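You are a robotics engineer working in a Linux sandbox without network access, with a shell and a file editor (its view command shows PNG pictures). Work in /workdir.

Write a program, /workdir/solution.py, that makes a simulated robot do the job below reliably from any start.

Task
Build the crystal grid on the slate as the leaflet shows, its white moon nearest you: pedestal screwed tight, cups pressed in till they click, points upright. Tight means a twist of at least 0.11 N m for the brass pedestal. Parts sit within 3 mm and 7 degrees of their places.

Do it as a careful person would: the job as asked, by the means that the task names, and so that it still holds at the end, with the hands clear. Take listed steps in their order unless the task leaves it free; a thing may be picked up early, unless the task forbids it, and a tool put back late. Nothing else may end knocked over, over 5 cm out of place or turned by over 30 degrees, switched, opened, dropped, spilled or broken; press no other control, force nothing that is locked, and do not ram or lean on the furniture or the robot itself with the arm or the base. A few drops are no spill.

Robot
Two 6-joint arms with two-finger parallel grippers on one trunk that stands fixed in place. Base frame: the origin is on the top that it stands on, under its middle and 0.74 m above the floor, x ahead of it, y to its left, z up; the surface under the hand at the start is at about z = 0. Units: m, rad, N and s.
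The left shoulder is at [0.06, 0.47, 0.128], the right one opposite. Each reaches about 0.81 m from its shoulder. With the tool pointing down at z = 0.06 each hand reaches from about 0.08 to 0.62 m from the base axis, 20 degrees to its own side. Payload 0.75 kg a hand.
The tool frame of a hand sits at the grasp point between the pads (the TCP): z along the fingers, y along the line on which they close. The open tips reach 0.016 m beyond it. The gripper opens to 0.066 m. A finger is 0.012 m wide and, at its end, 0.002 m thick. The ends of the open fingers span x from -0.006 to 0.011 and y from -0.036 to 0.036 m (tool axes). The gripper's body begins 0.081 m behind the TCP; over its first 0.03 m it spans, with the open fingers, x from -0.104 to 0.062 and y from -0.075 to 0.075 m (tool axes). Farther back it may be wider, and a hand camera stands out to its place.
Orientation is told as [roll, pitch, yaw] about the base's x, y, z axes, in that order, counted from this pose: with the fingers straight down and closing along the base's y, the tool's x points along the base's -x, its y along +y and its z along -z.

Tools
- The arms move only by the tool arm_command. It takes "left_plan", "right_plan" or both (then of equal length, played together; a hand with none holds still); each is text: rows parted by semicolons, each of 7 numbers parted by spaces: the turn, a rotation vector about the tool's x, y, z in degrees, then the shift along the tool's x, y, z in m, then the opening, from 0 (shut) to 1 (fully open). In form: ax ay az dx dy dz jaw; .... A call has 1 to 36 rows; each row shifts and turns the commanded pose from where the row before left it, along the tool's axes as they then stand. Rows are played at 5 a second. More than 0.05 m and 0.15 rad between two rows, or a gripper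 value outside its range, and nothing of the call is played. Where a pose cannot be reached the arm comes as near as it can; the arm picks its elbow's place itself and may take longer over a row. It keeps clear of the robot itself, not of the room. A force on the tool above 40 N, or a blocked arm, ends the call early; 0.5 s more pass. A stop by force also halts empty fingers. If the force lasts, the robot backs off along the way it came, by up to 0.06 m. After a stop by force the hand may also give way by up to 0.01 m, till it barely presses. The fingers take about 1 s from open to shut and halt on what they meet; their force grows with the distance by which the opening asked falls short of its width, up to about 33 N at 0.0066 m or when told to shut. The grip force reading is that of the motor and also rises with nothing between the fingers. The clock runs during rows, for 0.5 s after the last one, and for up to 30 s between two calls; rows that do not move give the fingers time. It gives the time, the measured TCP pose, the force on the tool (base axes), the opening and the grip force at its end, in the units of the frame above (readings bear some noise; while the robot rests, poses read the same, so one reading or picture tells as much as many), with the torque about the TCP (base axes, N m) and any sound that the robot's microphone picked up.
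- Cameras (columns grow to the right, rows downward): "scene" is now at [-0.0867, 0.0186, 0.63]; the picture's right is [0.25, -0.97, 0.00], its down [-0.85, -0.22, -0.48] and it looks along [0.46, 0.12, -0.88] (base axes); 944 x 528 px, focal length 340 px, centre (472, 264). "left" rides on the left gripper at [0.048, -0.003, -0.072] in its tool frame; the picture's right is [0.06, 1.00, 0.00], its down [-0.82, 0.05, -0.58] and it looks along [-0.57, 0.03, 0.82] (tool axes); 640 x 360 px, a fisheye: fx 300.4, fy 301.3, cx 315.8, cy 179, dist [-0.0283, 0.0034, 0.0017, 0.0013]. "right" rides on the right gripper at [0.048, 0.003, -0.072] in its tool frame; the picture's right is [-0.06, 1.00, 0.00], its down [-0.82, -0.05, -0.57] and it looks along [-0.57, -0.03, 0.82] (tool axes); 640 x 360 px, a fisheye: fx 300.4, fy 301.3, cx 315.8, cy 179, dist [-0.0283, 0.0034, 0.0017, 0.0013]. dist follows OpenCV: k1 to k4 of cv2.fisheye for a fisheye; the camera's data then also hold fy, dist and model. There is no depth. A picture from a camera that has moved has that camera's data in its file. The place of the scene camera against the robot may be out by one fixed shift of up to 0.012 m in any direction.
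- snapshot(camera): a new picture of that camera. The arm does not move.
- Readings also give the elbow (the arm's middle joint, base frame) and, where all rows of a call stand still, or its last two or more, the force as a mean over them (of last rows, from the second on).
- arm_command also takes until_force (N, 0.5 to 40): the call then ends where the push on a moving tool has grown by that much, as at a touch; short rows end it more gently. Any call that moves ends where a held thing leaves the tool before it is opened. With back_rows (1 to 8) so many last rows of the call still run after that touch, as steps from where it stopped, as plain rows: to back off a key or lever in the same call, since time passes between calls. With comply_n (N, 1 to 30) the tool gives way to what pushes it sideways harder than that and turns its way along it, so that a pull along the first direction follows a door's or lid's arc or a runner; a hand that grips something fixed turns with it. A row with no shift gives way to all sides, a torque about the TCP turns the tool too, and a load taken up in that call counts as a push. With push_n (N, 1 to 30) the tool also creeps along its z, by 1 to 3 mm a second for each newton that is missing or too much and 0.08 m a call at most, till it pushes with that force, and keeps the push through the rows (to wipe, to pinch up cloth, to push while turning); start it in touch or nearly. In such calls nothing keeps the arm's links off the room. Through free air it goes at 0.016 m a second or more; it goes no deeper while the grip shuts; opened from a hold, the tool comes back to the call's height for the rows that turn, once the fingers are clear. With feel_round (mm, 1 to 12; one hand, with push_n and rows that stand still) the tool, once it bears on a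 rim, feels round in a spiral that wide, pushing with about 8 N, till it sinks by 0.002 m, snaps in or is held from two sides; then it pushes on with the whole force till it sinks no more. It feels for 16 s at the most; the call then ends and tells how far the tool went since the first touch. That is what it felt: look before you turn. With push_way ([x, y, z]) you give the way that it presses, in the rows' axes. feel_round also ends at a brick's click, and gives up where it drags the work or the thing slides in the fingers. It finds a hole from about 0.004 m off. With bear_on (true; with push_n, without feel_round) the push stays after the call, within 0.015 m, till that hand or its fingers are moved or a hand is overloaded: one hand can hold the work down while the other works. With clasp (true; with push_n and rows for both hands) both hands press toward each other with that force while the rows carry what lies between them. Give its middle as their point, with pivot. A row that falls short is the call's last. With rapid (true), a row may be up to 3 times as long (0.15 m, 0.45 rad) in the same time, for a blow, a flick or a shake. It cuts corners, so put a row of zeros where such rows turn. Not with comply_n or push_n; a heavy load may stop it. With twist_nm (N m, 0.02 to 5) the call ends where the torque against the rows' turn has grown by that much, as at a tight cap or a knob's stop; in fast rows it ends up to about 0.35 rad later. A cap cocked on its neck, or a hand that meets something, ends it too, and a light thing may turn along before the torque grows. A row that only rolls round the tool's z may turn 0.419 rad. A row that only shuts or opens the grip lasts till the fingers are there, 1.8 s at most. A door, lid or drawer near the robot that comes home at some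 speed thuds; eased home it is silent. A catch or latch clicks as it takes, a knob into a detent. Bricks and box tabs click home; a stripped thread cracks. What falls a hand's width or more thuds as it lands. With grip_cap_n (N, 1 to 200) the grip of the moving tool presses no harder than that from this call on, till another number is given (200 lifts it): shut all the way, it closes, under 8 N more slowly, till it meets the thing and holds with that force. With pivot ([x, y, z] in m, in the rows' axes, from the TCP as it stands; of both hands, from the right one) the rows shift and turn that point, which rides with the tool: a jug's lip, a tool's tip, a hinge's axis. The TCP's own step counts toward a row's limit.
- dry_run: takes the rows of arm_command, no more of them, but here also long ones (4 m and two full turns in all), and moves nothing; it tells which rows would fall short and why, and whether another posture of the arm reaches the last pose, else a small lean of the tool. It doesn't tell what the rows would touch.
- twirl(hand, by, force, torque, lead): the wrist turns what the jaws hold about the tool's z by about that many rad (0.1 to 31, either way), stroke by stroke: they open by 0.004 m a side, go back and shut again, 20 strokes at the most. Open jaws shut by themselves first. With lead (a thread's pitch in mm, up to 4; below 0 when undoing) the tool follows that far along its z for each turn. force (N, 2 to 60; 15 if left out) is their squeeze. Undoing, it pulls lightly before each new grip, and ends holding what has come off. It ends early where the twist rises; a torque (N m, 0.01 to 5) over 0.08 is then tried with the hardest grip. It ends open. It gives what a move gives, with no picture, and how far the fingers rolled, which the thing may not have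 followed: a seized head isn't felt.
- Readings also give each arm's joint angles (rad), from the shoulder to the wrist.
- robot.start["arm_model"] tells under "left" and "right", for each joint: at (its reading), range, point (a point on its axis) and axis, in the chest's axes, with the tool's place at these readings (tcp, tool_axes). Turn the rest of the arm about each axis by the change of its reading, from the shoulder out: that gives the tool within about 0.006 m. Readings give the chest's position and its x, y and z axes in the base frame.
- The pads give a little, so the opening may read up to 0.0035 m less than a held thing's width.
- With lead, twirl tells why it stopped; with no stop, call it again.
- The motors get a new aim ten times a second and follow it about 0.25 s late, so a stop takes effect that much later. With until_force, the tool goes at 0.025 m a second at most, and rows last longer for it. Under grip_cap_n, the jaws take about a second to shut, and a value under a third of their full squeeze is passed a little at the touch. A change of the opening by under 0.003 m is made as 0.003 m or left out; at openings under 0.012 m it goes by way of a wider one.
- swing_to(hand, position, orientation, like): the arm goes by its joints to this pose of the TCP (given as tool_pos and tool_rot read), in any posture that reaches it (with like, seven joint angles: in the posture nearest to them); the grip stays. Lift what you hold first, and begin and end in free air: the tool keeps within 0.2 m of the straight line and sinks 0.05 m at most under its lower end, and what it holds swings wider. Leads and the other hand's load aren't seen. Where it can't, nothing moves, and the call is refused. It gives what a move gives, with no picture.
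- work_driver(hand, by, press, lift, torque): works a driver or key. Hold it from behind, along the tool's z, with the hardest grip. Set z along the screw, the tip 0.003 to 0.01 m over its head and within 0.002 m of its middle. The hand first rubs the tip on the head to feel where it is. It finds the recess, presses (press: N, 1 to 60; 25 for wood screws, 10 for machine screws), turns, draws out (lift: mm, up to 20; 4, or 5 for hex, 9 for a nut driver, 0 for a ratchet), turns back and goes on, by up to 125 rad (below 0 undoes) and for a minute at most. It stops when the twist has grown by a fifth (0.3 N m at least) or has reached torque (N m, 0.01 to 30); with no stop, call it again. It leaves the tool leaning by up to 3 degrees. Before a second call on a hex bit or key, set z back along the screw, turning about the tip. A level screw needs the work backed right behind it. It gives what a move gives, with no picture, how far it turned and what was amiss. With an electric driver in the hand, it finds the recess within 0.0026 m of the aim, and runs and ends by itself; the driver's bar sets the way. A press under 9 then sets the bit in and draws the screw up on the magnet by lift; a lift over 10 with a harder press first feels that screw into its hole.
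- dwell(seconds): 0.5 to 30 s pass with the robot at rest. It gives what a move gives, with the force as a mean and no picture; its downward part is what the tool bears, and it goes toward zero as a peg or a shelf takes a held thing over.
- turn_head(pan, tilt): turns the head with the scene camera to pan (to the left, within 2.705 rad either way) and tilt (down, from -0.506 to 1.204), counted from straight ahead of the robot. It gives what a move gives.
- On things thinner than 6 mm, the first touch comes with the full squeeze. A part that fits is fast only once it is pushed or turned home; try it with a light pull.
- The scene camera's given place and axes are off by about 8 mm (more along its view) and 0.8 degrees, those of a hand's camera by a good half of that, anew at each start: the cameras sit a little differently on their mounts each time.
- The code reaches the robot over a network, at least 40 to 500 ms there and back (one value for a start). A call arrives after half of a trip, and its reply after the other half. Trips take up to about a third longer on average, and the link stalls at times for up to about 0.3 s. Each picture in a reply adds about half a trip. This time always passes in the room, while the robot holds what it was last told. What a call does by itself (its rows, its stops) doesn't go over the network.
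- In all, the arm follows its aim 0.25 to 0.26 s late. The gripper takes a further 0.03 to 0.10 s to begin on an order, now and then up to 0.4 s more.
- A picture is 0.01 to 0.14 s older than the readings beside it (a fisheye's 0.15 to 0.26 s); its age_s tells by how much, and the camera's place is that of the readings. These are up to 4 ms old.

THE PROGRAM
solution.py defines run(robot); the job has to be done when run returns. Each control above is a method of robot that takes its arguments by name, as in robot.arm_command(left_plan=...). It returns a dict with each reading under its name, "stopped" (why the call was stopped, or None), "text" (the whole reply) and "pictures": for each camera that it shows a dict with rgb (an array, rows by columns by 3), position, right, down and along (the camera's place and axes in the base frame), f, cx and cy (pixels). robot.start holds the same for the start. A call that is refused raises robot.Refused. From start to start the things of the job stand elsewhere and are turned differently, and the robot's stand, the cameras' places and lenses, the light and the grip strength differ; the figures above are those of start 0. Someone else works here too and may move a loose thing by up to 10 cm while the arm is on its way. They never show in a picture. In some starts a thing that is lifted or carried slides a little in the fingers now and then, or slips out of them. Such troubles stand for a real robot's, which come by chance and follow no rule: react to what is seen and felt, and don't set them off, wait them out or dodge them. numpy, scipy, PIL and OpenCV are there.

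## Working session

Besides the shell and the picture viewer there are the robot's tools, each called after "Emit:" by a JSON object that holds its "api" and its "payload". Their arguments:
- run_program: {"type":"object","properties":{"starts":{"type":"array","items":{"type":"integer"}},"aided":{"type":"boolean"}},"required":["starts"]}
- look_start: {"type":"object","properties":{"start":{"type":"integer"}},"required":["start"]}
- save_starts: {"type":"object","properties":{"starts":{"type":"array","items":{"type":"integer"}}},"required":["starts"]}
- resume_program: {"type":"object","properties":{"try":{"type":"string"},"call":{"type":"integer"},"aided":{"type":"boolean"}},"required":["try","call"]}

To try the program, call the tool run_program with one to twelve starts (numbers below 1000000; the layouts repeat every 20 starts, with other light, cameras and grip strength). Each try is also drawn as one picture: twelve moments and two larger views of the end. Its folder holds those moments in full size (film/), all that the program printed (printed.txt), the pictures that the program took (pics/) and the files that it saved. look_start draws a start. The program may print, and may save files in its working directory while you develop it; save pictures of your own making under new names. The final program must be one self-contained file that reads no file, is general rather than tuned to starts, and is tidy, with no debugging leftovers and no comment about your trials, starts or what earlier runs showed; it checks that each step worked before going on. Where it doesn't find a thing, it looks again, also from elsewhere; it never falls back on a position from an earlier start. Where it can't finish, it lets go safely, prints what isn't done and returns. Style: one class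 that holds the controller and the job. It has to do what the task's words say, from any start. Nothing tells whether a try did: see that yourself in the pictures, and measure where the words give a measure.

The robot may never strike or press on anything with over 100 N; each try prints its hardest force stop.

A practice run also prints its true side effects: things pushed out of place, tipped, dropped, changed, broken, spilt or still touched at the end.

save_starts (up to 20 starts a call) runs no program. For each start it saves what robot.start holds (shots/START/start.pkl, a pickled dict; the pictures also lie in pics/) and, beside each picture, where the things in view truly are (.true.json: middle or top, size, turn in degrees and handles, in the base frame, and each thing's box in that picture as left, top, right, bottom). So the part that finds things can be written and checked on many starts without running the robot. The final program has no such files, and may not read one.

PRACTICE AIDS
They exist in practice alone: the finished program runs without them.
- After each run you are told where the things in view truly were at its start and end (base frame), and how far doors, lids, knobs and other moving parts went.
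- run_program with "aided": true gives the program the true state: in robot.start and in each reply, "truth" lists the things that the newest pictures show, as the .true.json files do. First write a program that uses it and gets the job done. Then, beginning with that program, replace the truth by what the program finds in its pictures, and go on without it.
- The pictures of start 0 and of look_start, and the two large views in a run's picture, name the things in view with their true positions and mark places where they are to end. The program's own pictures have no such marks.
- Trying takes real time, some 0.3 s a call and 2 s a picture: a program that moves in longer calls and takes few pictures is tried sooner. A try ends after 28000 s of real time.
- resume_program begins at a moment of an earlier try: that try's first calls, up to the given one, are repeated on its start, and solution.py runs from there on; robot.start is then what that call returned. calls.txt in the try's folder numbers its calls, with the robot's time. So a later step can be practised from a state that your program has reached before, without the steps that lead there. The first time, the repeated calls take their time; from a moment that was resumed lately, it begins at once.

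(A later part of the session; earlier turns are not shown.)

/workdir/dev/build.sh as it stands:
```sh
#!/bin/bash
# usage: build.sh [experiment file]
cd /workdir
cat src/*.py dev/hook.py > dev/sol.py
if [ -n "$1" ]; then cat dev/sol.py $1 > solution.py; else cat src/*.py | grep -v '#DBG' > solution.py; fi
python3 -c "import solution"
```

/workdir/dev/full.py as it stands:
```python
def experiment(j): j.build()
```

Emit:
{"api": "run_program", "payload": {"starts": [200,201,202,203,204,205,206,207,208,209]}}

```text
start 200: the program ran to its end; ended at 989 s after 667 calls; force stops 0; side effects: none; picture: runs/030_start200/film.png
truly, at the start (base frame, m): amethyst ball middle [0.323, -0.23, 0.036], turned 90.0 degrees; red stone ball middle [0.176, -0.265, 0.03], turned 90.0 degrees; milky quartz point middle [0.118, 0.34, 0.039], turned 98.0 degrees; orange stone ball middle [0.176, 0.265, 0.03], turned 90.0 degrees; pink calcite point middle [0.183, 0.34, 0.039], turned 115.0 degrees; yellow stone ball middle [0.108, -0.265, 0.03], turned 90.0 degrees; milky quartz point middle [0.248, 0.34, 0.039], turned 132.0 degrees; green stone ball middle [0.108, 0.265, 0.03], turned 90.0 degrees; pink calcite point middle [0.118, -0.34, 0.039], turned 149.0 degrees; teal stone ball middle [0.244, -0.265, 0.03], turned 90.0 degrees; milky quartz point middle [0.183, -0.34, 0.039], turned 166.0 degrees; blue stone ball middle [0.244, 0.265, 0.03], turned 90.0 degrees; pink calcite point middle [0.248, -0.34, 0.039], turned -177.0 degrees; brass pedestal middle [0.323, 0.23, 0.037], turned 90.0 degrees; brass cup middle [0.118, 0.195, 0.025], turned 90.0 degrees; brass cup middle [0.178, 0.195, 0.025], turned 90.0 degrees
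truly, at the end (base frame, m): amethyst ball middle [0.218, -0.001, 0.097], turned 120.0 degrees; red stone ball middle [0.125, 0.053, 0.052], turned 138.0 degrees; milky quartz point middle [0.156, -0.001, 0.042], turned 30.0 degrees; orange stone ball middle [0.218, 0.107, 0.052], turned 49.0 degrees; pink calcite point middle [0.187, 0.052, 0.042], turned 31.0 degrees; yellow stone ball middle [0.312, 0.053, 0.052], turned 75.0 degrees; milky quartz point middle [0.25, 0.052, 0.042], turned 31.0 degrees; green stone ball middle [0.312, -0.055, 0.052], turned 105.0 degrees; pink calcite point middle [0.187, -0.055, 0.042], turned 150.0 degrees; teal stone ball middle [0.218, -0.109, 0.052], turned 120.0 degrees; milky quartz point middle [0.25, -0.054, 0.042], turned -150.0 degrees; blue stone ball middle [0.125, -0.055, 0.052], turned 60.0 degrees; pink calcite point middle [0.281, -0.001, 0.042], turned -150.0 degrees; brass pedestal middle [0.218, -0.001, 0.053], turned 60.0 degrees; brass cup middle [0.125, 0.053, 0.028], turned 91.0 degrees; brass cup middle [0.218, 0.107, 0.028], turned 111.0 degrees
The brass cup: it slipped out of the left hand.
The brass cup: it slipped out of the right hand.
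The crystal grid is built.

start 201: the program ran to its end; ended at 1062 s after 685 calls; force stops 0; side effects: none; picture: runs/030_start201/film.png
truly, at the start (base frame, m): amethyst ball middle [0.323, -0.23, 0.036], turned 90.0 degrees; red stone ball middle [0.176, -0.265, 0.03], turned 90.0 degrees; milky quartz point middle [0.118, 0.34, 0.039], turned 98.0 degrees; orange stone ball middle [0.176, 0.265, 0.03], turned 90.0 degrees; pink calcite point middle [0.183, 0.34, 0.039], turned 115.0 degrees; yellow stone ball middle [0.108, -0.265, 0.03], turned 90.0 degrees; milky quartz point middle [0.248, 0.34, 0.039], turned 132.0 degrees; green stone ball middle [0.108, 0.265, 0.03], turned 90.0 degrees; pink calcite point middle [0.118, -0.34, 0.039], turned 149.0 degrees; teal stone ball middle [0.244, -0.265, 0.03], turned 90.0 degrees; milky quartz point middle [0.183, -0.34, 0.039], turned 166.0 degrees; blue stone ball middle [0.244, 0.265, 0.03], turned 90.0 degrees; pink calcite point middle [0.248, -0.34, 0.039], turned -177.0 degrees; brass pedestal middle [0.323, 0.23, 0.037], turned 90.0 degrees; brass cup middle [0.118, 0.195, 0.025], turned 90.0 degrees; brass cup middle [0.178, 0.195, 0.025], turned 90.0 degrees
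truly, at the end (base frame, m): amethyst ball middle [0.219, 0.001, 0.097], turned 121.0 degrees; red stone ball middle [0.125, 0.055, 0.052], turned 105.0 degrees; milky quartz point middle [0.157, 0.001, 0.042], turned 30.0 degrees; orange stone ball middle [0.219, 0.109, 0.052], turned 91.0 degrees; pink calcite point middle [0.188, 0.054, 0.042], turned 90.0 degrees; yellow stone ball middle [0.312, 0.055, 0.052], turned 75.0 degrees; milky quartz point middle [0.25, 0.054, 0.042], turned 90.0 degrees; green stone ball middle [0.312, -0.053, 0.052], turned 108.0 degrees; pink calcite point middle [0.187, -0.053, 0.042], turned 150.0 degrees; teal stone ball middle [0.218, -0.107, 0.052], turned 105.0 degrees; milky quartz point middle [0.25, -0.054, 0.042], turned -150.0 degrees; blue stone ball middle [0.125, -0.053, 0.052], turned 45.0 degrees; pink calcite point middle [0.281, 0.001, 0.042], turned -150.0 degrees; brass pedestal middle [0.219, 0.001, 0.053], turned 157.0 degrees; brass cup middle [0.125, 0.055, 0.028], turned 90.0 degrees; brass cup middle [0.219, 0.109, 0.028], turned 90.0 degrees
The brass pedestal: it does not go into its seat.
The brass pedestal: the fingers missed it.
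The crystal grid is built.

start 202: the program ran to its end; ended at 1019 s after 594 calls; force stops 0; side effects: none; picture: runs/030_start202/film.png
truly, at the start (base frame, m): amethyst ball middle [0.323, -0.23, 0.036], turned 90.0 degrees; red stone ball middle [0.176, -0.265, 0.03], turned 90.0 degrees; milky quartz point middle [0.118, 0.34, 0.039], turned 98.0 degrees; orange stone ball middle [0.176, 0.265, 0.03], turned 90.0 degrees; pink calcite point middle [0.183, 0.34, 0.039], turned 115.0 degrees; yellow stone ball middle [0.108, -0.265, 0.03], turned 90.0 degrees; milky quartz point middle [0.248, 0.34, 0.039], turned 132.0 degrees; green stone ball middle [0.108, 0.265, 0.03], turned 90.0 degrees; pink calcite point middle [0.118, -0.34, 0.039], turned 149.0 degrees; teal stone ball middle [0.244, -0.265, 0.03], turned 90.0 degrees; milky quartz point middle [0.183, -0.34, 0.039], turned 166.0 degrees; blue stone ball middle [0.244, 0.265, 0.03], turned 90.0 degrees; pink calcite point middle [0.248, -0.34, 0.039], turned -177.0 degrees; brass pedestal middle [0.323, 0.23, 0.037], turned 90.0 degrees; brass cup middle [0.118, 0.195, 0.025], turned 90.0 degrees; brass cup middle [0.178, 0.195, 0.025], turned 90.0 degrees
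truly, at the end (base frame, m): amethyst ball middle [0.218, -0.001, 0.097], turned 120.0 degrees; red stone ball middle [0.125, 0.053, 0.052], turned 120.0 degrees; milky quartz point middle [0.156, -0.001, 0.042], turned 30.0 degrees; orange stone ball middle [0.218, 0.107, 0.052], turned 90.0 degrees; pink calcite point middle [0.188, 0.052, 0.042], turned 90.0 degrees; yellow stone ball middle [0.312, 0.053, 0.052], turned 74.0 degrees; milky quartz point middle [0.249, 0.052, 0.042], turned 89.0 degrees; green stone ball middle [0.312, -0.055, 0.052], turned 106.0 degrees; pink calcite point middle [0.187, -0.055, 0.042], turned 150.0 degrees; teal stone ball middle [0.218, -0.109, 0.052], turned 106.0 degrees; milky quartz point middle [0.25, -0.054, 0.042], turned -150.0 degrees; blue stone ball middle [0.125, -0.055, 0.052], turned 45.0 degrees; pink calcite point middle [0.28, -0.001, 0.042], turned -151.0 degrees; brass pedestal middle [0.218, -0.001, 0.053], turned 69.0 degrees; brass cup middle [0.125, 0.053, 0.028], turned 90.0 degrees; brass cup middle [0.218, 0.107, 0.028], turned 91.0 degrees
The crystal grid is built.

start 203: the program ran to its end; ended at 914 s after 581 calls; force stops 0; side effects: none; picture: runs/030_start203/film.png
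truly, at the start (base frame, m): amethyst ball middle [0.323, -0.23, 0.036], turned 90.0 degrees; red stone ball middle [0.176, -0.265, 0.03], turned 90.0 degrees; milky quartz point middle [0.118, 0.34, 0.039], turned 98.0 degrees; orange stone ball middle [0.176, 0.265, 0.03], turned 90.0 degrees; pink calcite point middle [0.183, 0.34, 0.039], turned 115.0 degrees; yellow stone ball middle [0.108, -0.265, 0.03], turned 90.0 degrees; milky quartz point middle [0.248, 0.34, 0.039], turned 132.0 degrees; green stone ball middle [0.108, 0.265, 0.03], turned 90.0 degrees; pink calcite point middle [0.118, -0.34, 0.039], turned 149.0 degrees; teal stone ball middle [0.244, -0.265, 0.03], turned 90.0 degrees; milky quartz point middle [0.183, -0.34, 0.039], turned 166.0 degrees; blue stone ball middle [0.244, 0.265, 0.03], turned 90.0 degrees; pink calcite point middle [0.248, -0.34, 0.039], turned -177.0 degrees; brass pedestal middle [0.323, 0.23, 0.037], turned 90.0 degrees; brass cup middle [0.118, 0.195, 0.025], turned 90.0 degrees; brass cup middle [0.178, 0.195, 0.025], turned 90.0 degrees
truly, at the end (base frame, m): amethyst ball middle [0.218, -0.001, 0.097], turned 120.0 degrees; red stone ball middle [0.125, 0.053, 0.052], turned 135.0 degrees; milky quartz point middle [0.156, -0.001, 0.042], turned 30.0 degrees; orange stone ball middle [0.218, 0.107, 0.052], turned 89.0 degrees; pink calcite point middle [0.188, 0.053, 0.042], turned 90.0 degrees; yellow stone ball middle [0.312, 0.053, 0.052], turned 75.0 degrees; milky quartz point middle [0.25, 0.052, 0.042], turned 90.0 degrees; green stone ball middle [0.312, -0.055, 0.052], turned 105.0 degrees; pink calcite point middle [0.188, -0.054, 0.042], turned 150.0 degrees; teal stone ball middle [0.218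, -0.109, 0.052], turned 108.0 degrees; milky quartz point middle [0.25, -0.054, 0.042], turned -150.0 degrees; blue stone ball middle [0.125, -0.055, 0.052], turned 30.0 degrees; pink calcite point middle [0.281, -0.001, 0.042], turned -150.0 degrees; brass pedestal middle [0.218, -0.001, 0.053], turned 62.0 degrees; brass cup middle [0.125, 0.053, 0.028], turned 90.0 degrees; brass cup middle [0.218, 0.107, 0.028], turned 90.0 degrees
The crystal grid is built.

start 204: the program ran to its end; ended at 847 s after 626 calls; force stops 0; side effects: none; picture: runs/030_start204/film.png
truly, at the start (base frame, m): amethyst ball middle [0.323, -0.23, 0.036], turned 90.0 degrees; red stone ball middle [0.176, -0.265, 0.03], turned 90.0 degrees; milky quartz point middle [0.118, 0.34, 0.039], turned 98.0 degrees; orange stone ball middle [0.176, 0.265, 0.03], turned 90.0 degrees; pink calcite point middle [0.183, 0.34, 0.039], turned 115.0 degrees; yellow stone ball middle [0.108, -0.265, 0.03], turned 90.0 degrees; milky quartz point middle [0.248, 0.34, 0.039], turned 132.0 degrees; green stone ball middle [0.108, 0.265, 0.03], turned 90.0 degrees; pink calcite point middle [0.118, -0.34, 0.039], turned 149.0 degrees; teal stone ball middle [0.244, -0.265, 0.03], turned 90.0 degrees; milky quartz point middle [0.183, -0.34, 0.039], turned 166.0 degrees; blue stone ball middle [0.244, 0.265, 0.03], turned 90.0 degrees; pink calcite point middle [0.248, -0.34, 0.039], turned -177.0 degrees; brass pedestal middle [0.323, 0.23, 0.037], turned 90.0 degrees; brass cup middle [0.118, 0.195, 0.025], turned 90.0 degrees; brass cup middle [0.178, 0.195, 0.025], turned 90.0 degrees
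truly, at the end (base frame, m): amethyst ball middle [0.218, -0.001, 0.097], turned 120.0 degrees; red stone ball middle [0.125, 0.053, 0.052], turned 122.0 degrees; milky quartz point middle [0.156, -0.001, 0.042], turned 30.0 degrees; orange stone ball middle [0.218, 0.107, 0.052], turned 90.0 degrees; pink calcite point middle [0.187, 0.053, 0.042], turned 89.0 degrees; yellow stone ball middle [0.312, 0.053, 0.052], turned 75.0 degrees; milky quartz point middle [0.25, 0.053, 0.042], turned 90.0 degrees; green stone ball middle [0.312, -0.055, 0.052], turned 105.0 degrees; pink calcite point middle [0.187, -0.055, 0.042], turned 151.0 degrees; teal stone ball middle [0.218, -0.109, 0.052], turned 106.0 degrees; milky quartz point middle [0.249, -0.054, 0.042], turned -150.0 degrees; blue stone ball middle [0.125, -0.055, 0.052], turned 45.0 degrees; pink calcite point middle [0.28, -0.001, 0.042], turned -150.0 degrees; brass pedestal middle [0.218, -0.001, 0.053], turned 32.0 degrees; brass cup middle [0.218, 0.107, 0.028], turned 90.0 degrees; brass cup middle [0.312, 0.053, 0.028], turned 90.0 degrees
The brass pedestal: it has moved.
The crystal grid is built.

start 205: the program ran to its end; ended at 1263 s after 675 calls; force stops 0; side effects: none; picture: runs/030_start205/film.png
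truly, at the start (base frame, m): amethyst ball middle [0.323, -0.23, 0.036], turned 90.0 degrees; red stone ball middle [0.176, -0.265, 0.03], turned 90.0 degrees; milky quartz point middle [0.118, 0.34, 0.039], turned 98.0 degrees; orange stone ball middle [0.176, 0.265, 0.03], turned 90.0 degrees; pink calcite point middle [0.183, 0.34, 0.039], turned 115.0 degrees; yellow stone ball middle [0.108, -0.265, 0.03], turned 90.0 degrees; milky quartz point middle [0.248, 0.34, 0.039], turned 132.0 degrees; green stone ball middle [0.108, 0.265, 0.03], turned 90.0 degrees; pink calcite point middle [0.118, -0.34, 0.039], turned 149.0 degrees; teal stone ball middle [0.244, -0.265, 0.03], turned 90.0 degrees; milky quartz point middle [0.183, -0.34, 0.039], turned 166.0 degrees; blue stone ball middle [0.244, 0.265, 0.03], turned 90.0 degrees; pink calcite point middle [0.248, -0.34, 0.039], turned -177.0 degrees; brass pedestal middle [0.323, 0.23, 0.037], turned 90.0 degrees; brass cup middle [0.118, 0.195, 0.025], turned 90.0 degrees; brass cup middle [0.178, 0.195, 0.025], turned 90.0 degrees
truly, at the end (base frame, m): amethyst ball middle [0.218, -0.001, 0.097], turned 120.0 degrees; red stone ball middle [0.125, 0.053, 0.052], turned 135.0 degrees; milky quartz point middle [0.157, -0.001, 0.042], turned -90.0 degrees; orange stone ball middle [0.218, 0.107, 0.052], turned 90.0 degrees; pink calcite point middle [0.187, 0.053, 0.042], turned 90.0 degrees; yellow stone ball middle [0.312, 0.053, 0.052], turned 75.0 degrees; milky quartz point middle [0.249, 0.053, 0.042], turned 90.0 degrees; green stone ball middle [0.312, -0.055, 0.052], turned 105.0 degrees; pink calcite point middle [0.188, -0.055, 0.042], turned -30.0 degrees; teal stone ball middle [0.218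, -0.109, 0.052], turned 107.0 degrees; milky quartz point middle [0.249, -0.054, 0.042], turned -150.0 degrees; blue stone ball middle [0.125, -0.055, 0.052], turned 30.0 degrees; pink calcite point middle [0.281, -0.001, 0.042], turned -151.0 degrees; brass pedestal middle [0.218, -0.001, 0.053], turned 65.0 degrees; brass cup middle [0.125, 0.053, 0.028], turned 90.0 degrees; brass cup middle [0.218, 0.107, 0.028], turned 90.0 degrees
The pink point: it slipped out of the right hand.
The pink point: it needs a new grip.
The white point: it slipped out of the left hand.
The crystal grid is built.

start 206: the program ran to its end; ended at 775 s after 578 calls; force stops 0; side effects: none; picture: runs/030_start206/film.png
truly, at the start (base frame, m): amethyst ball middle [0.323, -0.23, 0.036], turned 90.0 degrees; red stone ball middle [0.176, -0.265, 0.03], turned 90.0 degrees; milky quartz point middle [0.118, 0.34, 0.039], turned 98.0 degrees; orange stone ball middle [0.176, 0.265, 0.03], turned 90.0 degrees; pink calcite point middle [0.183, 0.34, 0.039], turned 115.0 degrees; yellow stone ball middle [0.108, -0.265, 0.03], turned 90.0 degrees; milky quartz point middle [0.248, 0.34, 0.039], turned 132.0 degrees; green stone ball middle [0.108, 0.265, 0.03], turned 90.0 degrees; pink calcite point middle [0.118, -0.34, 0.039], turned 149.0 degrees; teal stone ball middle [0.244, -0.265, 0.03], turned 90.0 degrees; milky quartz point middle [0.183, -0.34, 0.039], turned 166.0 degrees; blue stone ball middle [0.244, 0.265, 0.03], turned 90.0 degrees; pink calcite point middle [0.248, -0.34, 0.039], turned -177.0 degrees; brass pedestal middle [0.323, 0.23, 0.037], turned 90.0 degrees; brass cup middle [0.118, 0.195, 0.025], turned 90.0 degrees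; brass cup middle [0.178, 0.195, 0.025], turned 90.0 degrees
truly, at the end (base frame, m): amethyst ball middle [0.218, -0.001, 0.097], turned 119.0 degrees; red stone ball middle [0.125, 0.053, 0.052], turned 120.0 degrees; milky quartz point middle [0.156, -0.001, 0.042], turned 30.0 degrees; orange stone ball middle [0.218, 0.107, 0.052], turned 93.0 degrees; pink calcite point middle [0.187, 0.052, 0.042], turned 90.0 degrees; yellow stone ball middle [0.312, 0.053, 0.052], turned 74.0 degrees; milky quartz point middle [0.249, 0.052, 0.042], turned 90.0 degrees; green stone ball middle [0.312, -0.055, 0.052], turned 106.0 degrees; pink calcite point middle [0.187, -0.055, 0.042], turned 151.0 degrees; teal stone ball middle [0.218, -0.109, 0.052], turned 104.0 degrees; milky quartz point middle [0.25, -0.055, 0.042], turned 150.0 degrees; blue stone ball middle [0.125, -0.055, 0.052], turned 44.0 degrees; pink calcite point middle [0.28, -0.001, 0.042], turned -150.0 degrees; brass pedestal middle [0.218, -0.001, 0.053], turned 60.0 degrees; brass cup middle [0.218, 0.107, 0.028], turned 90.0 degrees; brass cup middle [0.312, 0.053, 0.028], turned 90.0 degrees
The crystal grid is built.

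start 207: the program ran to its end; ended at 920 s after 604 calls; force stops 0; side effects: none; picture: runs/030_start207/film.png
truly, at the start (base frame, m): amethyst ball middle [0.323, -0.23, 0.036], turned 90.0 degrees; red stone ball middle [0.176, -0.265, 0.03], turned 90.0 degrees; milky quartz point middle [0.118, 0.34, 0.039], turned 98.0 degrees; orange stone ball middle [0.176, 0.265, 0.03], turned 90.0 degrees; pink calcite point middle [0.183, 0.34, 0.039], turned 115.0 degrees; yellow stone ball middle [0.108, -0.265, 0.03], turned 90.0 degrees; milky quartz point middle [0.248, 0.34, 0.039], turned 132.0 degrees; green stone ball middle [0.108, 0.265, 0.03], turned 90.0 degrees; pink calcite point middle [0.118, -0.34, 0.039], turned 149.0 degrees; teal stone ball middle [0.244, -0.265, 0.03], turned 90.0 degrees; milky quartz point middle [0.183, -0.34, 0.039], turned 166.0 degrees; blue stone ball middle [0.244, 0.265, 0.03], turned 90.0 degrees; pink calcite point middle [0.248, -0.34, 0.039], turned -177.0 degrees; brass pedestal middle [0.323, 0.23, 0.037], turned 90.0 degrees; brass cup middle [0.118, 0.195, 0.025], turned 90.0 degrees; brass cup middle [0.178, 0.195, 0.025], turned 90.0 degrees
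truly, at the end (base frame, m): amethyst ball middle [0.219, -0.001, 0.097], turned 119.0 degrees; red stone ball middle [0.125, 0.053, 0.052], turned 120.0 degrees; milky quartz point middle [0.157, -0.002, 0.042], turned 30.0 degrees; orange stone ball middle [0.219, 0.107, 0.052], turned 92.0 degrees; pink calcite point middle [0.187, 0.053, 0.042], turned 90.0 degrees; yellow stone ball middle [0.312, 0.053, 0.052], turned 72.0 degrees; milky quartz point middle [0.25, 0.052, 0.042], turned 90.0 degrees; green stone ball middle [0.312, -0.055, 0.052], turned 107.0 degrees; pink calcite point middle [0.187, -0.056, 0.042], turned 150.0 degrees; teal stone ball middle [0.218, -0.109, 0.052], turned 105.0 degrees; milky quartz point middle [0.249, -0.055, 0.042], turned -150.0 degrees; blue stone ball middle [0.125, -0.055, 0.052], turned 45.0 degrees; pink calcite point middle [0.281, -0.001, 0.042], turned -150.0 degrees; brass pedestal middle [0.219, -0.001, 0.053], turned 63.0 degrees; brass cup middle [0.125, 0.053, 0.028], turned 90.0 degrees; brass cup middle [0.219, 0.107, 0.028], turned 90.0 degrees
The crystal grid is built.

start 208: the program ran to its end; ended at 805 s after 610 calls; force stops 0; side effects: none; picture: runs/030_start208/film.png
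truly, at the start (base frame, m): amethyst ball middle [0.323, -0.23, 0.036], turned 90.0 degrees; red stone ball middle [0.176, -0.265, 0.03], turned 90.0 degrees; milky quartz point middle [0.118, 0.34, 0.039], turned 98.0 degrees; orange stone ball middle [0.176, 0.265, 0.03], turned 90.0 degrees; pink calcite point middle [0.183, 0.34, 0.039], turned 115.0 degrees; yellow stone ball middle [0.108, -0.265, 0.03], turned 90.0 degrees; milky quartz point middle [0.248, 0.34, 0.039], turned 132.0 degrees; green stone ball middle [0.108, 0.265, 0.03], turned 90.0 degrees; pink calcite point middle [0.118, -0.34, 0.039], turned 149.0 degrees; teal stone ball middle [0.244, -0.265, 0.03], turned 90.0 degrees; milky quartz point middle [0.183, -0.34, 0.039], turned 166.0 degrees; blue stone ball middle [0.244, 0.265, 0.03], turned 90.0 degrees; pink calcite point middle [0.248, -0.34, 0.039], turned -177.0 degrees; brass pedestal middle [0.323, 0.23, 0.037], turned 90.0 degrees; brass cup middle [0.118, 0.195, 0.025], turned 90.0 degrees; brass cup middle [0.178, 0.195, 0.025], turned 90.0 degrees
truly, at the end (base frame, m): amethyst ball middle [0.218, -0.001, 0.097], turned 120.0 degrees; red stone ball middle [0.125, 0.053, 0.052], turned 120.0 degrees; milky quartz point middle [0.156, 0.0, 0.042], turned 30.0 degrees; orange stone ball middle [0.218, 0.107, 0.052], turned 90.0 degrees; pink calcite point middle [0.188, 0.052, 0.042], turned 90.0 degrees; yellow stone ball middle [0.312, 0.053, 0.052], turned 75.0 degrees; milky quartz point middle [0.25, 0.052, 0.042], turned 90.0 degrees; green stone ball middle [0.312, -0.055, 0.052], turned 105.0 degrees; pink calcite point middle [0.187, -0.054, 0.042], turned 149.0 degrees; teal stone ball middle [0.218,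 -0.109, 0.052], turned 106.0 degrees; milky quartz point middle [0.25, -0.054, 0.042], turned -150.0 degrees; blue stone ball middle [0.125, -0.055, 0.052], turned 47.0 degrees; pink calcite point middle [0.281, -0.001, 0.042], turned -151.0 degrees; brass pedestal middle [0.218, -0.001, 0.053], turned 51.0 degrees; brass cup middle [0.125, 0.053, 0.028], turned 90.0 degrees; brass cup middle [0.218, 0.107, 0.028], turned 90.0 degrees
The crystal grid is built.

start 209: the program ran to its end; ended at 901 s after 592 calls; force stops 0; side effects: none; picture: runs/030_start209/film.png
truly, at the start (base frame, m): amethyst ball middle [0.323, -0.23, 0.036], turned 90.0 degrees; red stone ball middle [0.176, -0.265, 0.03], turned 90.0 degrees; milky quartz point middle [0.118, 0.34, 0.039], turned 98.0 degrees; orange stone ball middle [0.176, 0.265, 0.03], turned 90.0 degrees; pink calcite point middle [0.183, 0.34, 0.039], turned 115.0 degrees; yellow stone ball middle [0.108, -0.265, 0.03], turned 90.0 degrees; milky quartz point middle [0.248, 0.34, 0.039], turned 132.0 degrees; green stone ball middle [0.108, 0.265, 0.03], turned 90.0 degrees; pink calcite point middle [0.118, -0.34, 0.039], turned 149.0 degrees; teal stone ball middle [0.244, -0.265, 0.03], turned 90.0 degrees; milky quartz point middle [0.183, -0.34, 0.039], turned 166.0 degrees; blue stone ball middle [0.244, 0.265, 0.03], turned 90.0 degrees; pink calcite point middle [0.248, -0.34, 0.039], turned -177.0 degrees; brass pedestal middle [0.323, 0.23, 0.037], turned 90.0 degrees; brass cup middle [0.118, 0.195, 0.025], turned 90.0 degrees; brass cup middle [0.178, 0.195, 0.025], turned 90.0 degrees
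truly, at the end (base frame, m): amethyst ball middle [0.218, -0.001, 0.097], turned 119.0 degrees; red stone ball middle [0.125, 0.053, 0.052], turned 120.0 degrees; milky quartz point middle [0.156, -0.001, 0.042], turned 30.0 degrees; orange stone ball middle [0.218, 0.107, 0.052], turned 92.0 degrees; pink calcite point middle [0.187, 0.053, 0.042], turned 30.0 degrees; yellow stone ball middle [0.312, 0.053, 0.052], turned 69.0 degrees; milky quartz point middle [0.25, 0.052, 0.042], turned 89.0 degrees; green stone ball middle [0.312, -0.055, 0.052], turned 105.0 degrees; pink calcite point middle [0.187, -0.054, 0.042], turned 150.0 degrees; teal stone ball middle [0.218, -0.109, 0.052], turned 108.0 degrees; milky quartz point middle [0.249, -0.054, 0.042], turned 150.0 degrees; blue stone ball middle [0.125, -0.055, 0.052], turned 42.0 degrees; pink calcite point middle [0.281, -0.001, 0.042], turned -150.0 degrees; brass pedestal middle [0.218, -0.001, 0.053], turned 64.0 degrees; brass cup middle [0.218, 0.107, 0.028], turned 90.0 degrees; brass cup middle [0.312, 0.053, 0.028], turned 90.0 degrees
The brass cup: it slipped out of the left hand.
The crystal grid is built.
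```

```bash
cd /workdir/runs/030_start201 && ls . && ls pics | wc -l && ls pics | head -60 | tr '\n' ' '; sed -n 1,3p calls.txt | cut -c1-300; sed -n 38,130p calls.txt | cut -c1-110
```

```text
calls.txt
film
film.png
pics
printed.txt
solution.py
240
000_left.json 000_left.png 000_right.json 000_right.png 000_scene.json 000_scene.png 004_scene.json 004_scene.png 006_left.json 006_left.png 009_left.json 009_left.png 011_left.json 011_left.png 014_left.json 014_left.png 016_left.json 016_left.png 019_left.json 019_left.png 021_left.json 021_left.png 024_left.json 024_left.png 028_right.json 028_right.png 031_right.json 031_right.png 033_right.json 033_right.png 036_right.json 036_right.png 038_right.json 038_right.png 041_right.json 041_right.png 043_right.json 043_right.png 046_right.json 046_right.png 049_scene.json 049_scene.png 052_left.json 052_left.png 054_left.json 054_left.png 057_left.json 057_left.png 060_left.json 060_left.png 067_left.json 067_left.png 088_left.json 088_left.png 104_left.json 104_left.png 112_scene.json 112_scene.png 115_left.json 115_left.png 1 2.1 s swing_to
2 3.6 s swing_to
3 4.9 s turn_head
38 79.2 s arm_command
39 79.5 s snapshot
40 86.8 s arm_command
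41 87.0 s snapshot
42 90.0 s arm_command
43 90.2 s snapshot
44 92.6 s arm_command
45 92.8 s snapshot
46 106.7 s arm_command
47 106.9 s snapshot
48 108.5 s arm_command
49 109.5 s arm_command
50 110.6 s arm_command
51 111.9 s arm_command
52 116.3 s arm_command
53 116.5 s snapshot
54 118.2 s arm_command
55 119.2 s arm_command
56 120.2 s arm_command
57 121.1 s arm_command
58 122.0 s arm_command
59 122.9 s arm_command
60 124.1 s arm_command
61 125.2 s arm_command
62 126.3 s arm_command
63 128.8 s arm_command
64 129.9 s arm_command
65 132.5 s arm_command
66 133.8 s arm_command
67 136.3 s arm_command
68 137.7 s arm_command
69 139.4 s arm_command
70 141.2 s arm_command
71 141.4 s snapshot
72 143.4 s arm_command
73 144.3 s arm_command
74 145.3 s arm_command
75 146.2 s arm_command
76 147.1 s arm_command
77 148.0 s arm_command
78 148.9 s arm_command
79 150.1 s arm_command
80 151.2 s arm_command
81 152.1 s arm_command
82 153.2 s arm_command
83 154.5 s arm_command
84 157.0 s arm_command
85 157.2 s snapshot
86 158.4 s arm_command
87 159.3 s arm_command
88 160.8 s arm_command
89 162.1 s arm_command
90 163.8 s arm_command
91 170.4 s arm_command
92 170.6 s snapshot
93 179.8 s arm_command
94 180.0 s snapshot
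95 182.8 s arm_command
96 183.1 s snapshot
97 185.5 s arm_command
98 185.8 s snapshot
99 202.9 s arm_command
100 203.1 s snapshot
101 204.8 s arm_command
102 205.8 s arm_command
103 206.7 s arm_command
104 207.6 s arm_command
105 208.5 s arm_command
106 209.4 s arm_command
107 210.8 s arm_command
108 212.1 s arm_command
109 217.4 s arm_command
110 217.6 s snapshot
111 219.6 s arm_command
112 224.7 s arm_command
113 231.1 s arm_command
114 231.3 s snapshot
115 232.1 s snapshot
116 234.0 s arm_command
117 234.2 s snapshot
118 236.1 s arm_command
119 237.2 s arm_command
120 238.3 s arm_command
121 240.0 s arm_command
122 244.2 s arm_command
123 249.1 s arm_command
124 251.7 s arm_command
125 251.9 s snapshot
126 253.6 s arm_command
127 254.6 s arm_command
128 255.5 s arm_command
129 256.5 s arm_command
130 257.4 s arm_command
```

View /workdir/runs/030_start201/film.png

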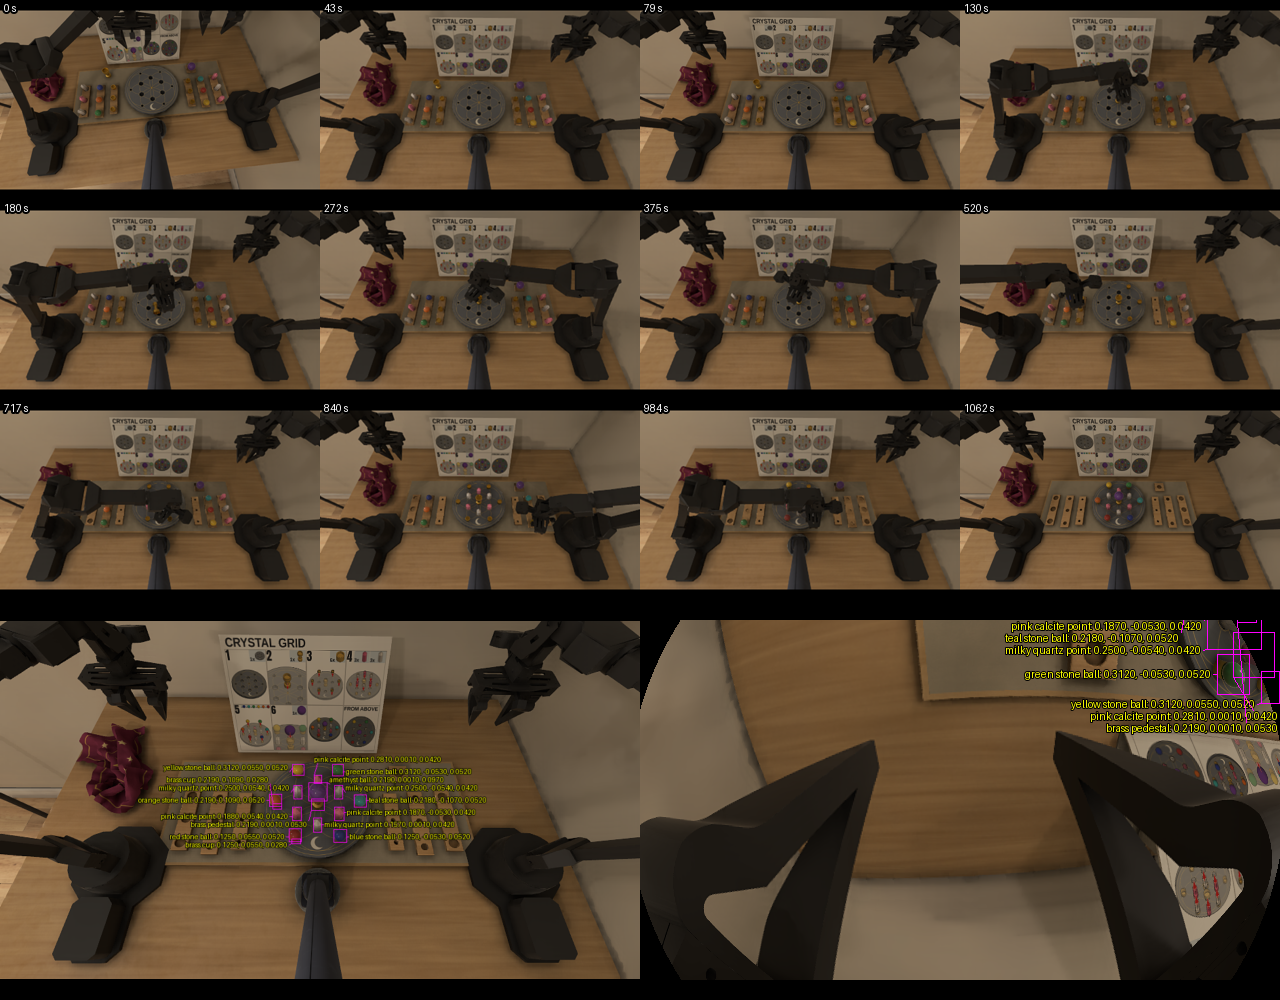

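```bash
cd /workdir/runs/030_start201/pics && ls *.png | sed -n 21,42p | tr '\n' ' '; python3 - <<'E'
import cv2,glob,numpy as np
F=sorted(glob.glob('*.png'))[20:38]
F=[f for f in F if 'scene' not in f][:12]
ims=[]
for f in F:
    im=cv2.imread(f); im=cv2.convertScaleAbs(im,alpha=1.6); cv2.putText(im,f,(5,20),0,0.6,(0,255,255),2); ims.append(im)
cv2.imwrite('/workdir/dev/m1.jpg',np.vstack([np.hstack(ims[i:i+3]) for i in range(0,12,3)]))
E
cd /workdir; dev/build.sh dev/full.py
```

```text
049_scene.png 052_left.png 054_left.png 057_left.png 060_left.png 067_left.png 088_left.png 104_left.png 112_scene.png 115_left.png 117_left.png 119_left.png 122_left.png 133_left.png 138_left.png 139_right.png 141_right.png 150_right.png 169_right.png 209_right.png 245_right.png 278_right.png 
```

View /workdir/dev/m1.jpg

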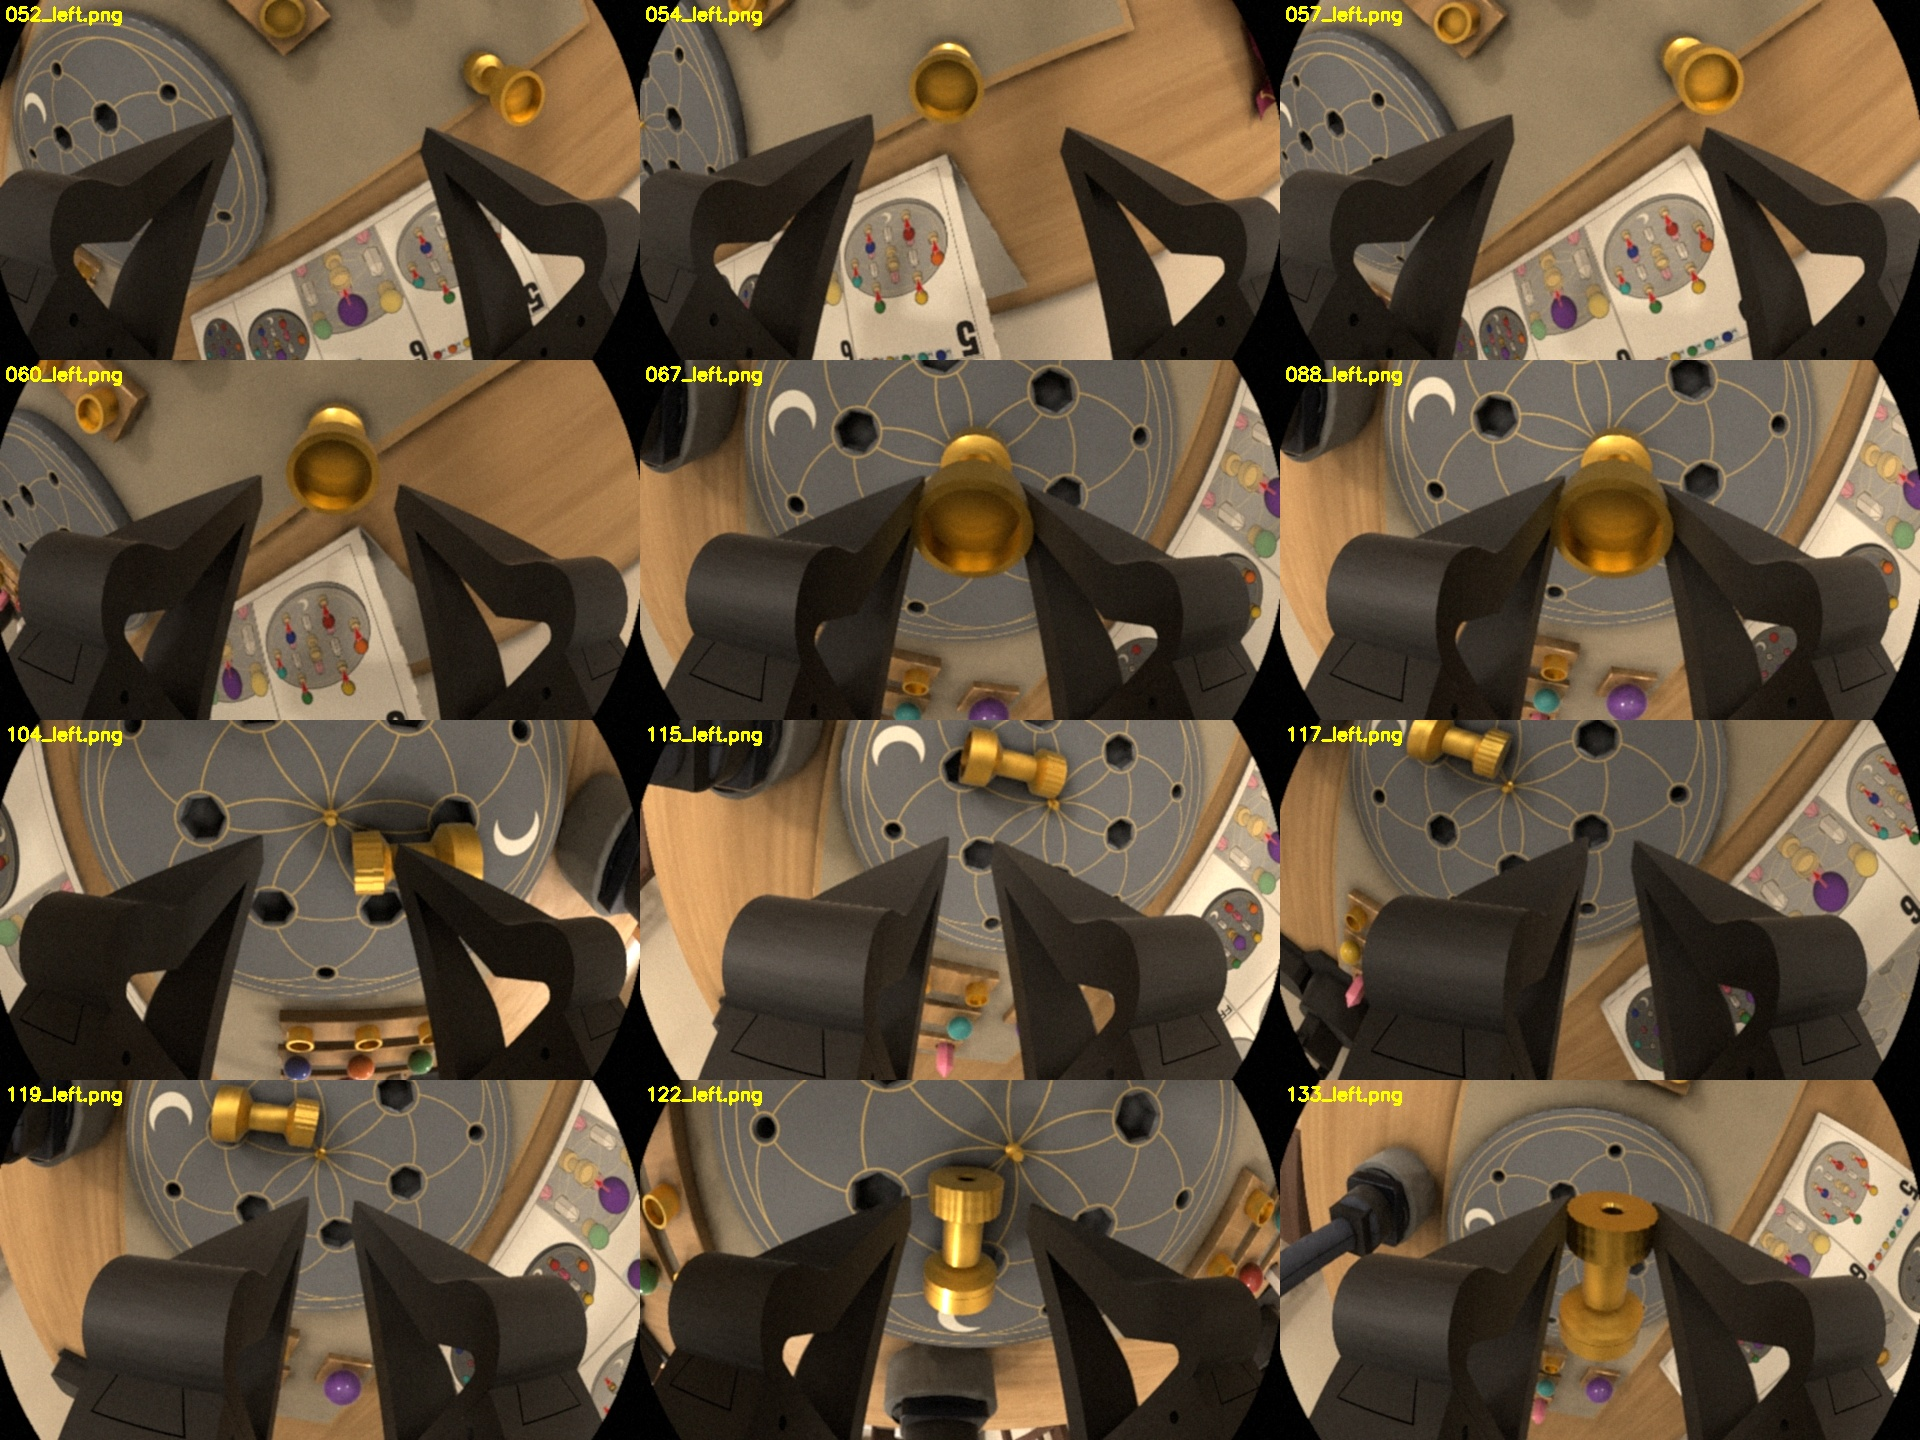

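Emit:
{"api": "run_program", "payload": {"starts": [201,204], "aided": true}}

```text
start 201: the program ran to its end; ended at 912 s after 613 calls; force stops 0; side effects: none; picture: runs/031_start201/film.png
truly, at the start (base frame, m): amethyst ball middle [0.323, -0.23, 0.036], turned 90.0 degrees; red stone ball middle [0.176, -0.265, 0.03], turned 90.0 degrees; milky quartz point middle [0.118, 0.34, 0.039], turned 98.0 degrees; orange stone ball middle [0.176, 0.265, 0.03], turned 90.0 degrees; pink calcite point middle [0.183, 0.34, 0.039], turned 115.0 degrees; yellow stone ball middle [0.108, -0.265, 0.03], turned 90.0 degrees; milky quartz point middle [0.248, 0.34, 0.039], turned 132.0 degrees; green stone ball middle [0.108, 0.265, 0.03], turned 90.0 degrees; pink calcite point middle [0.118, -0.34, 0.039], turned 149.0 degrees; teal stone ball middle [0.244, -0.265, 0.03], turned 90.0 degrees; milky quartz point middle [0.183, -0.34, 0.039], turned 166.0 degrees; blue stone ball middle [0.244, 0.265, 0.03], turned 90.0 degrees; pink calcite point middle [0.248, -0.34, 0.039], turned -177.0 degrees; brass pedestal middle [0.323, 0.23, 0.037], turned 90.0 degrees; brass cup middle [0.118, 0.195, 0.025], turned 90.0 degrees; brass cup middle [0.178, 0.195, 0.025], turned 90.0 degrees
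truly, at the end (base frame, m): amethyst ball middle [0.218, -0.001, 0.097], turned 120.0 degrees; red stone ball middle [0.125, 0.053, 0.052], turned 120.0 degrees; milky quartz point middle [0.157, -0.001, 0.042], turned 30.0 degrees; orange stone ball middle [0.218, 0.107, 0.052], turned 90.0 degrees; pink calcite point middle [0.187, 0.053, 0.042], turned 90.0 degrees; yellow stone ball middle [0.312, 0.053, 0.052], turned 75.0 degrees; milky quartz point middle [0.249, 0.053, 0.042], turned 90.0 degrees; green stone ball middle [0.312, -0.055, 0.052], turned 105.0 degrees; pink calcite point middle [0.187, -0.054, 0.042], turned 150.0 degrees; teal stone ball middle [0.218, -0.109, 0.052], turned 105.0 degrees; milky quartz point middle [0.249, -0.055, 0.042], turned -150.0 degrees; blue stone ball middle [0.125, -0.055, 0.052], turned 45.0 degrees; pink calcite point middle [0.28, -0.001, 0.042], turned -151.0 degrees; brass pedestal middle [0.218, -0.001, 0.053], turned 67.0 degrees; brass cup middle [0.125, 0.053, 0.028], turned 90.0 degrees; brass cup middle [0.218, 0.107, 0.028], turned 105.0 degrees

start 204: the program ran to its end; ended at 855 s after 640 calls; force stops 0; side effects: none; picture: runs/031_start204/film.png
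truly, at the start (base frame, m): amethyst ball middle [0.323, -0.23, 0.036], turned 90.0 degrees; red stone ball middle [0.176, -0.265, 0.03], turned 90.0 degrees; milky quartz point middle [0.118, 0.34, 0.039], turned 98.0 degrees; orange stone ball middle [0.176, 0.265, 0.03], turned 90.0 degrees; pink calcite point middle [0.183, 0.34, 0.039], turned 115.0 degrees; yellow stone ball middle [0.108, -0.265, 0.03], turned 90.0 degrees; milky quartz point middle [0.248, 0.34, 0.039], turned 132.0 degrees; green stone ball middle [0.108, 0.265, 0.03], turned 90.0 degrees; pink calcite point middle [0.118, -0.34, 0.039], turned 149.0 degrees; teal stone ball middle [0.244, -0.265, 0.03], turned 90.0 degrees; milky quartz point middle [0.183, -0.34, 0.039], turned 166.0 degrees; blue stone ball middle [0.244, 0.265, 0.03], turned 90.0 degrees; pink calcite point middle [0.248, -0.34, 0.039], turned -177.0 degrees; brass pedestal middle [0.323, 0.23, 0.037], turned 90.0 degrees; brass cup middle [0.118, 0.195, 0.025], turned 90.0 degrees; brass cup middle [0.178, 0.195, 0.025], turned 90.0 degrees
truly, at the end (base frame, m): amethyst ball middle [0.218, -0.001, 0.097], turned 120.0 degrees; red stone ball middle [0.125, 0.053, 0.052], turned 120.0 degrees; milky quartz point middle [0.157, -0.001, 0.042], turned 29.0 degrees; orange stone ball middle [0.218, 0.107, 0.052], turned 88.0 degrees; pink calcite point middle [0.187, 0.053, 0.042], turned 90.0 degrees; yellow stone ball middle [0.312, 0.053, 0.052], turned 75.0 degrees; milky quartz point middle [0.25, 0.052, 0.042], turned 90.0 degrees; green stone ball middle [0.312, -0.055, 0.052], turned 105.0 degrees; pink calcite point middle [0.187, -0.054, 0.042], turned 150.0 degrees; teal stone ball middle [0.218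, -0.109, 0.052], turned 105.0 degrees; milky quartz point middle [0.249, -0.055, 0.042], turned -149.0 degrees; blue stone ball middle [0.125, -0.055, 0.052], turned 45.0 degrees; pink calcite point middle [0.28, -0.002, 0.042], turned -150.0 degrees; brass pedestal middle [0.218, -0.001, 0.053], turned 46.0 degrees; brass cup middle [0.125, 0.053, 0.028], turned 90.0 degrees; brass cup middle [0.218, 0.107, 0.028], turned 90.0 degrees
```

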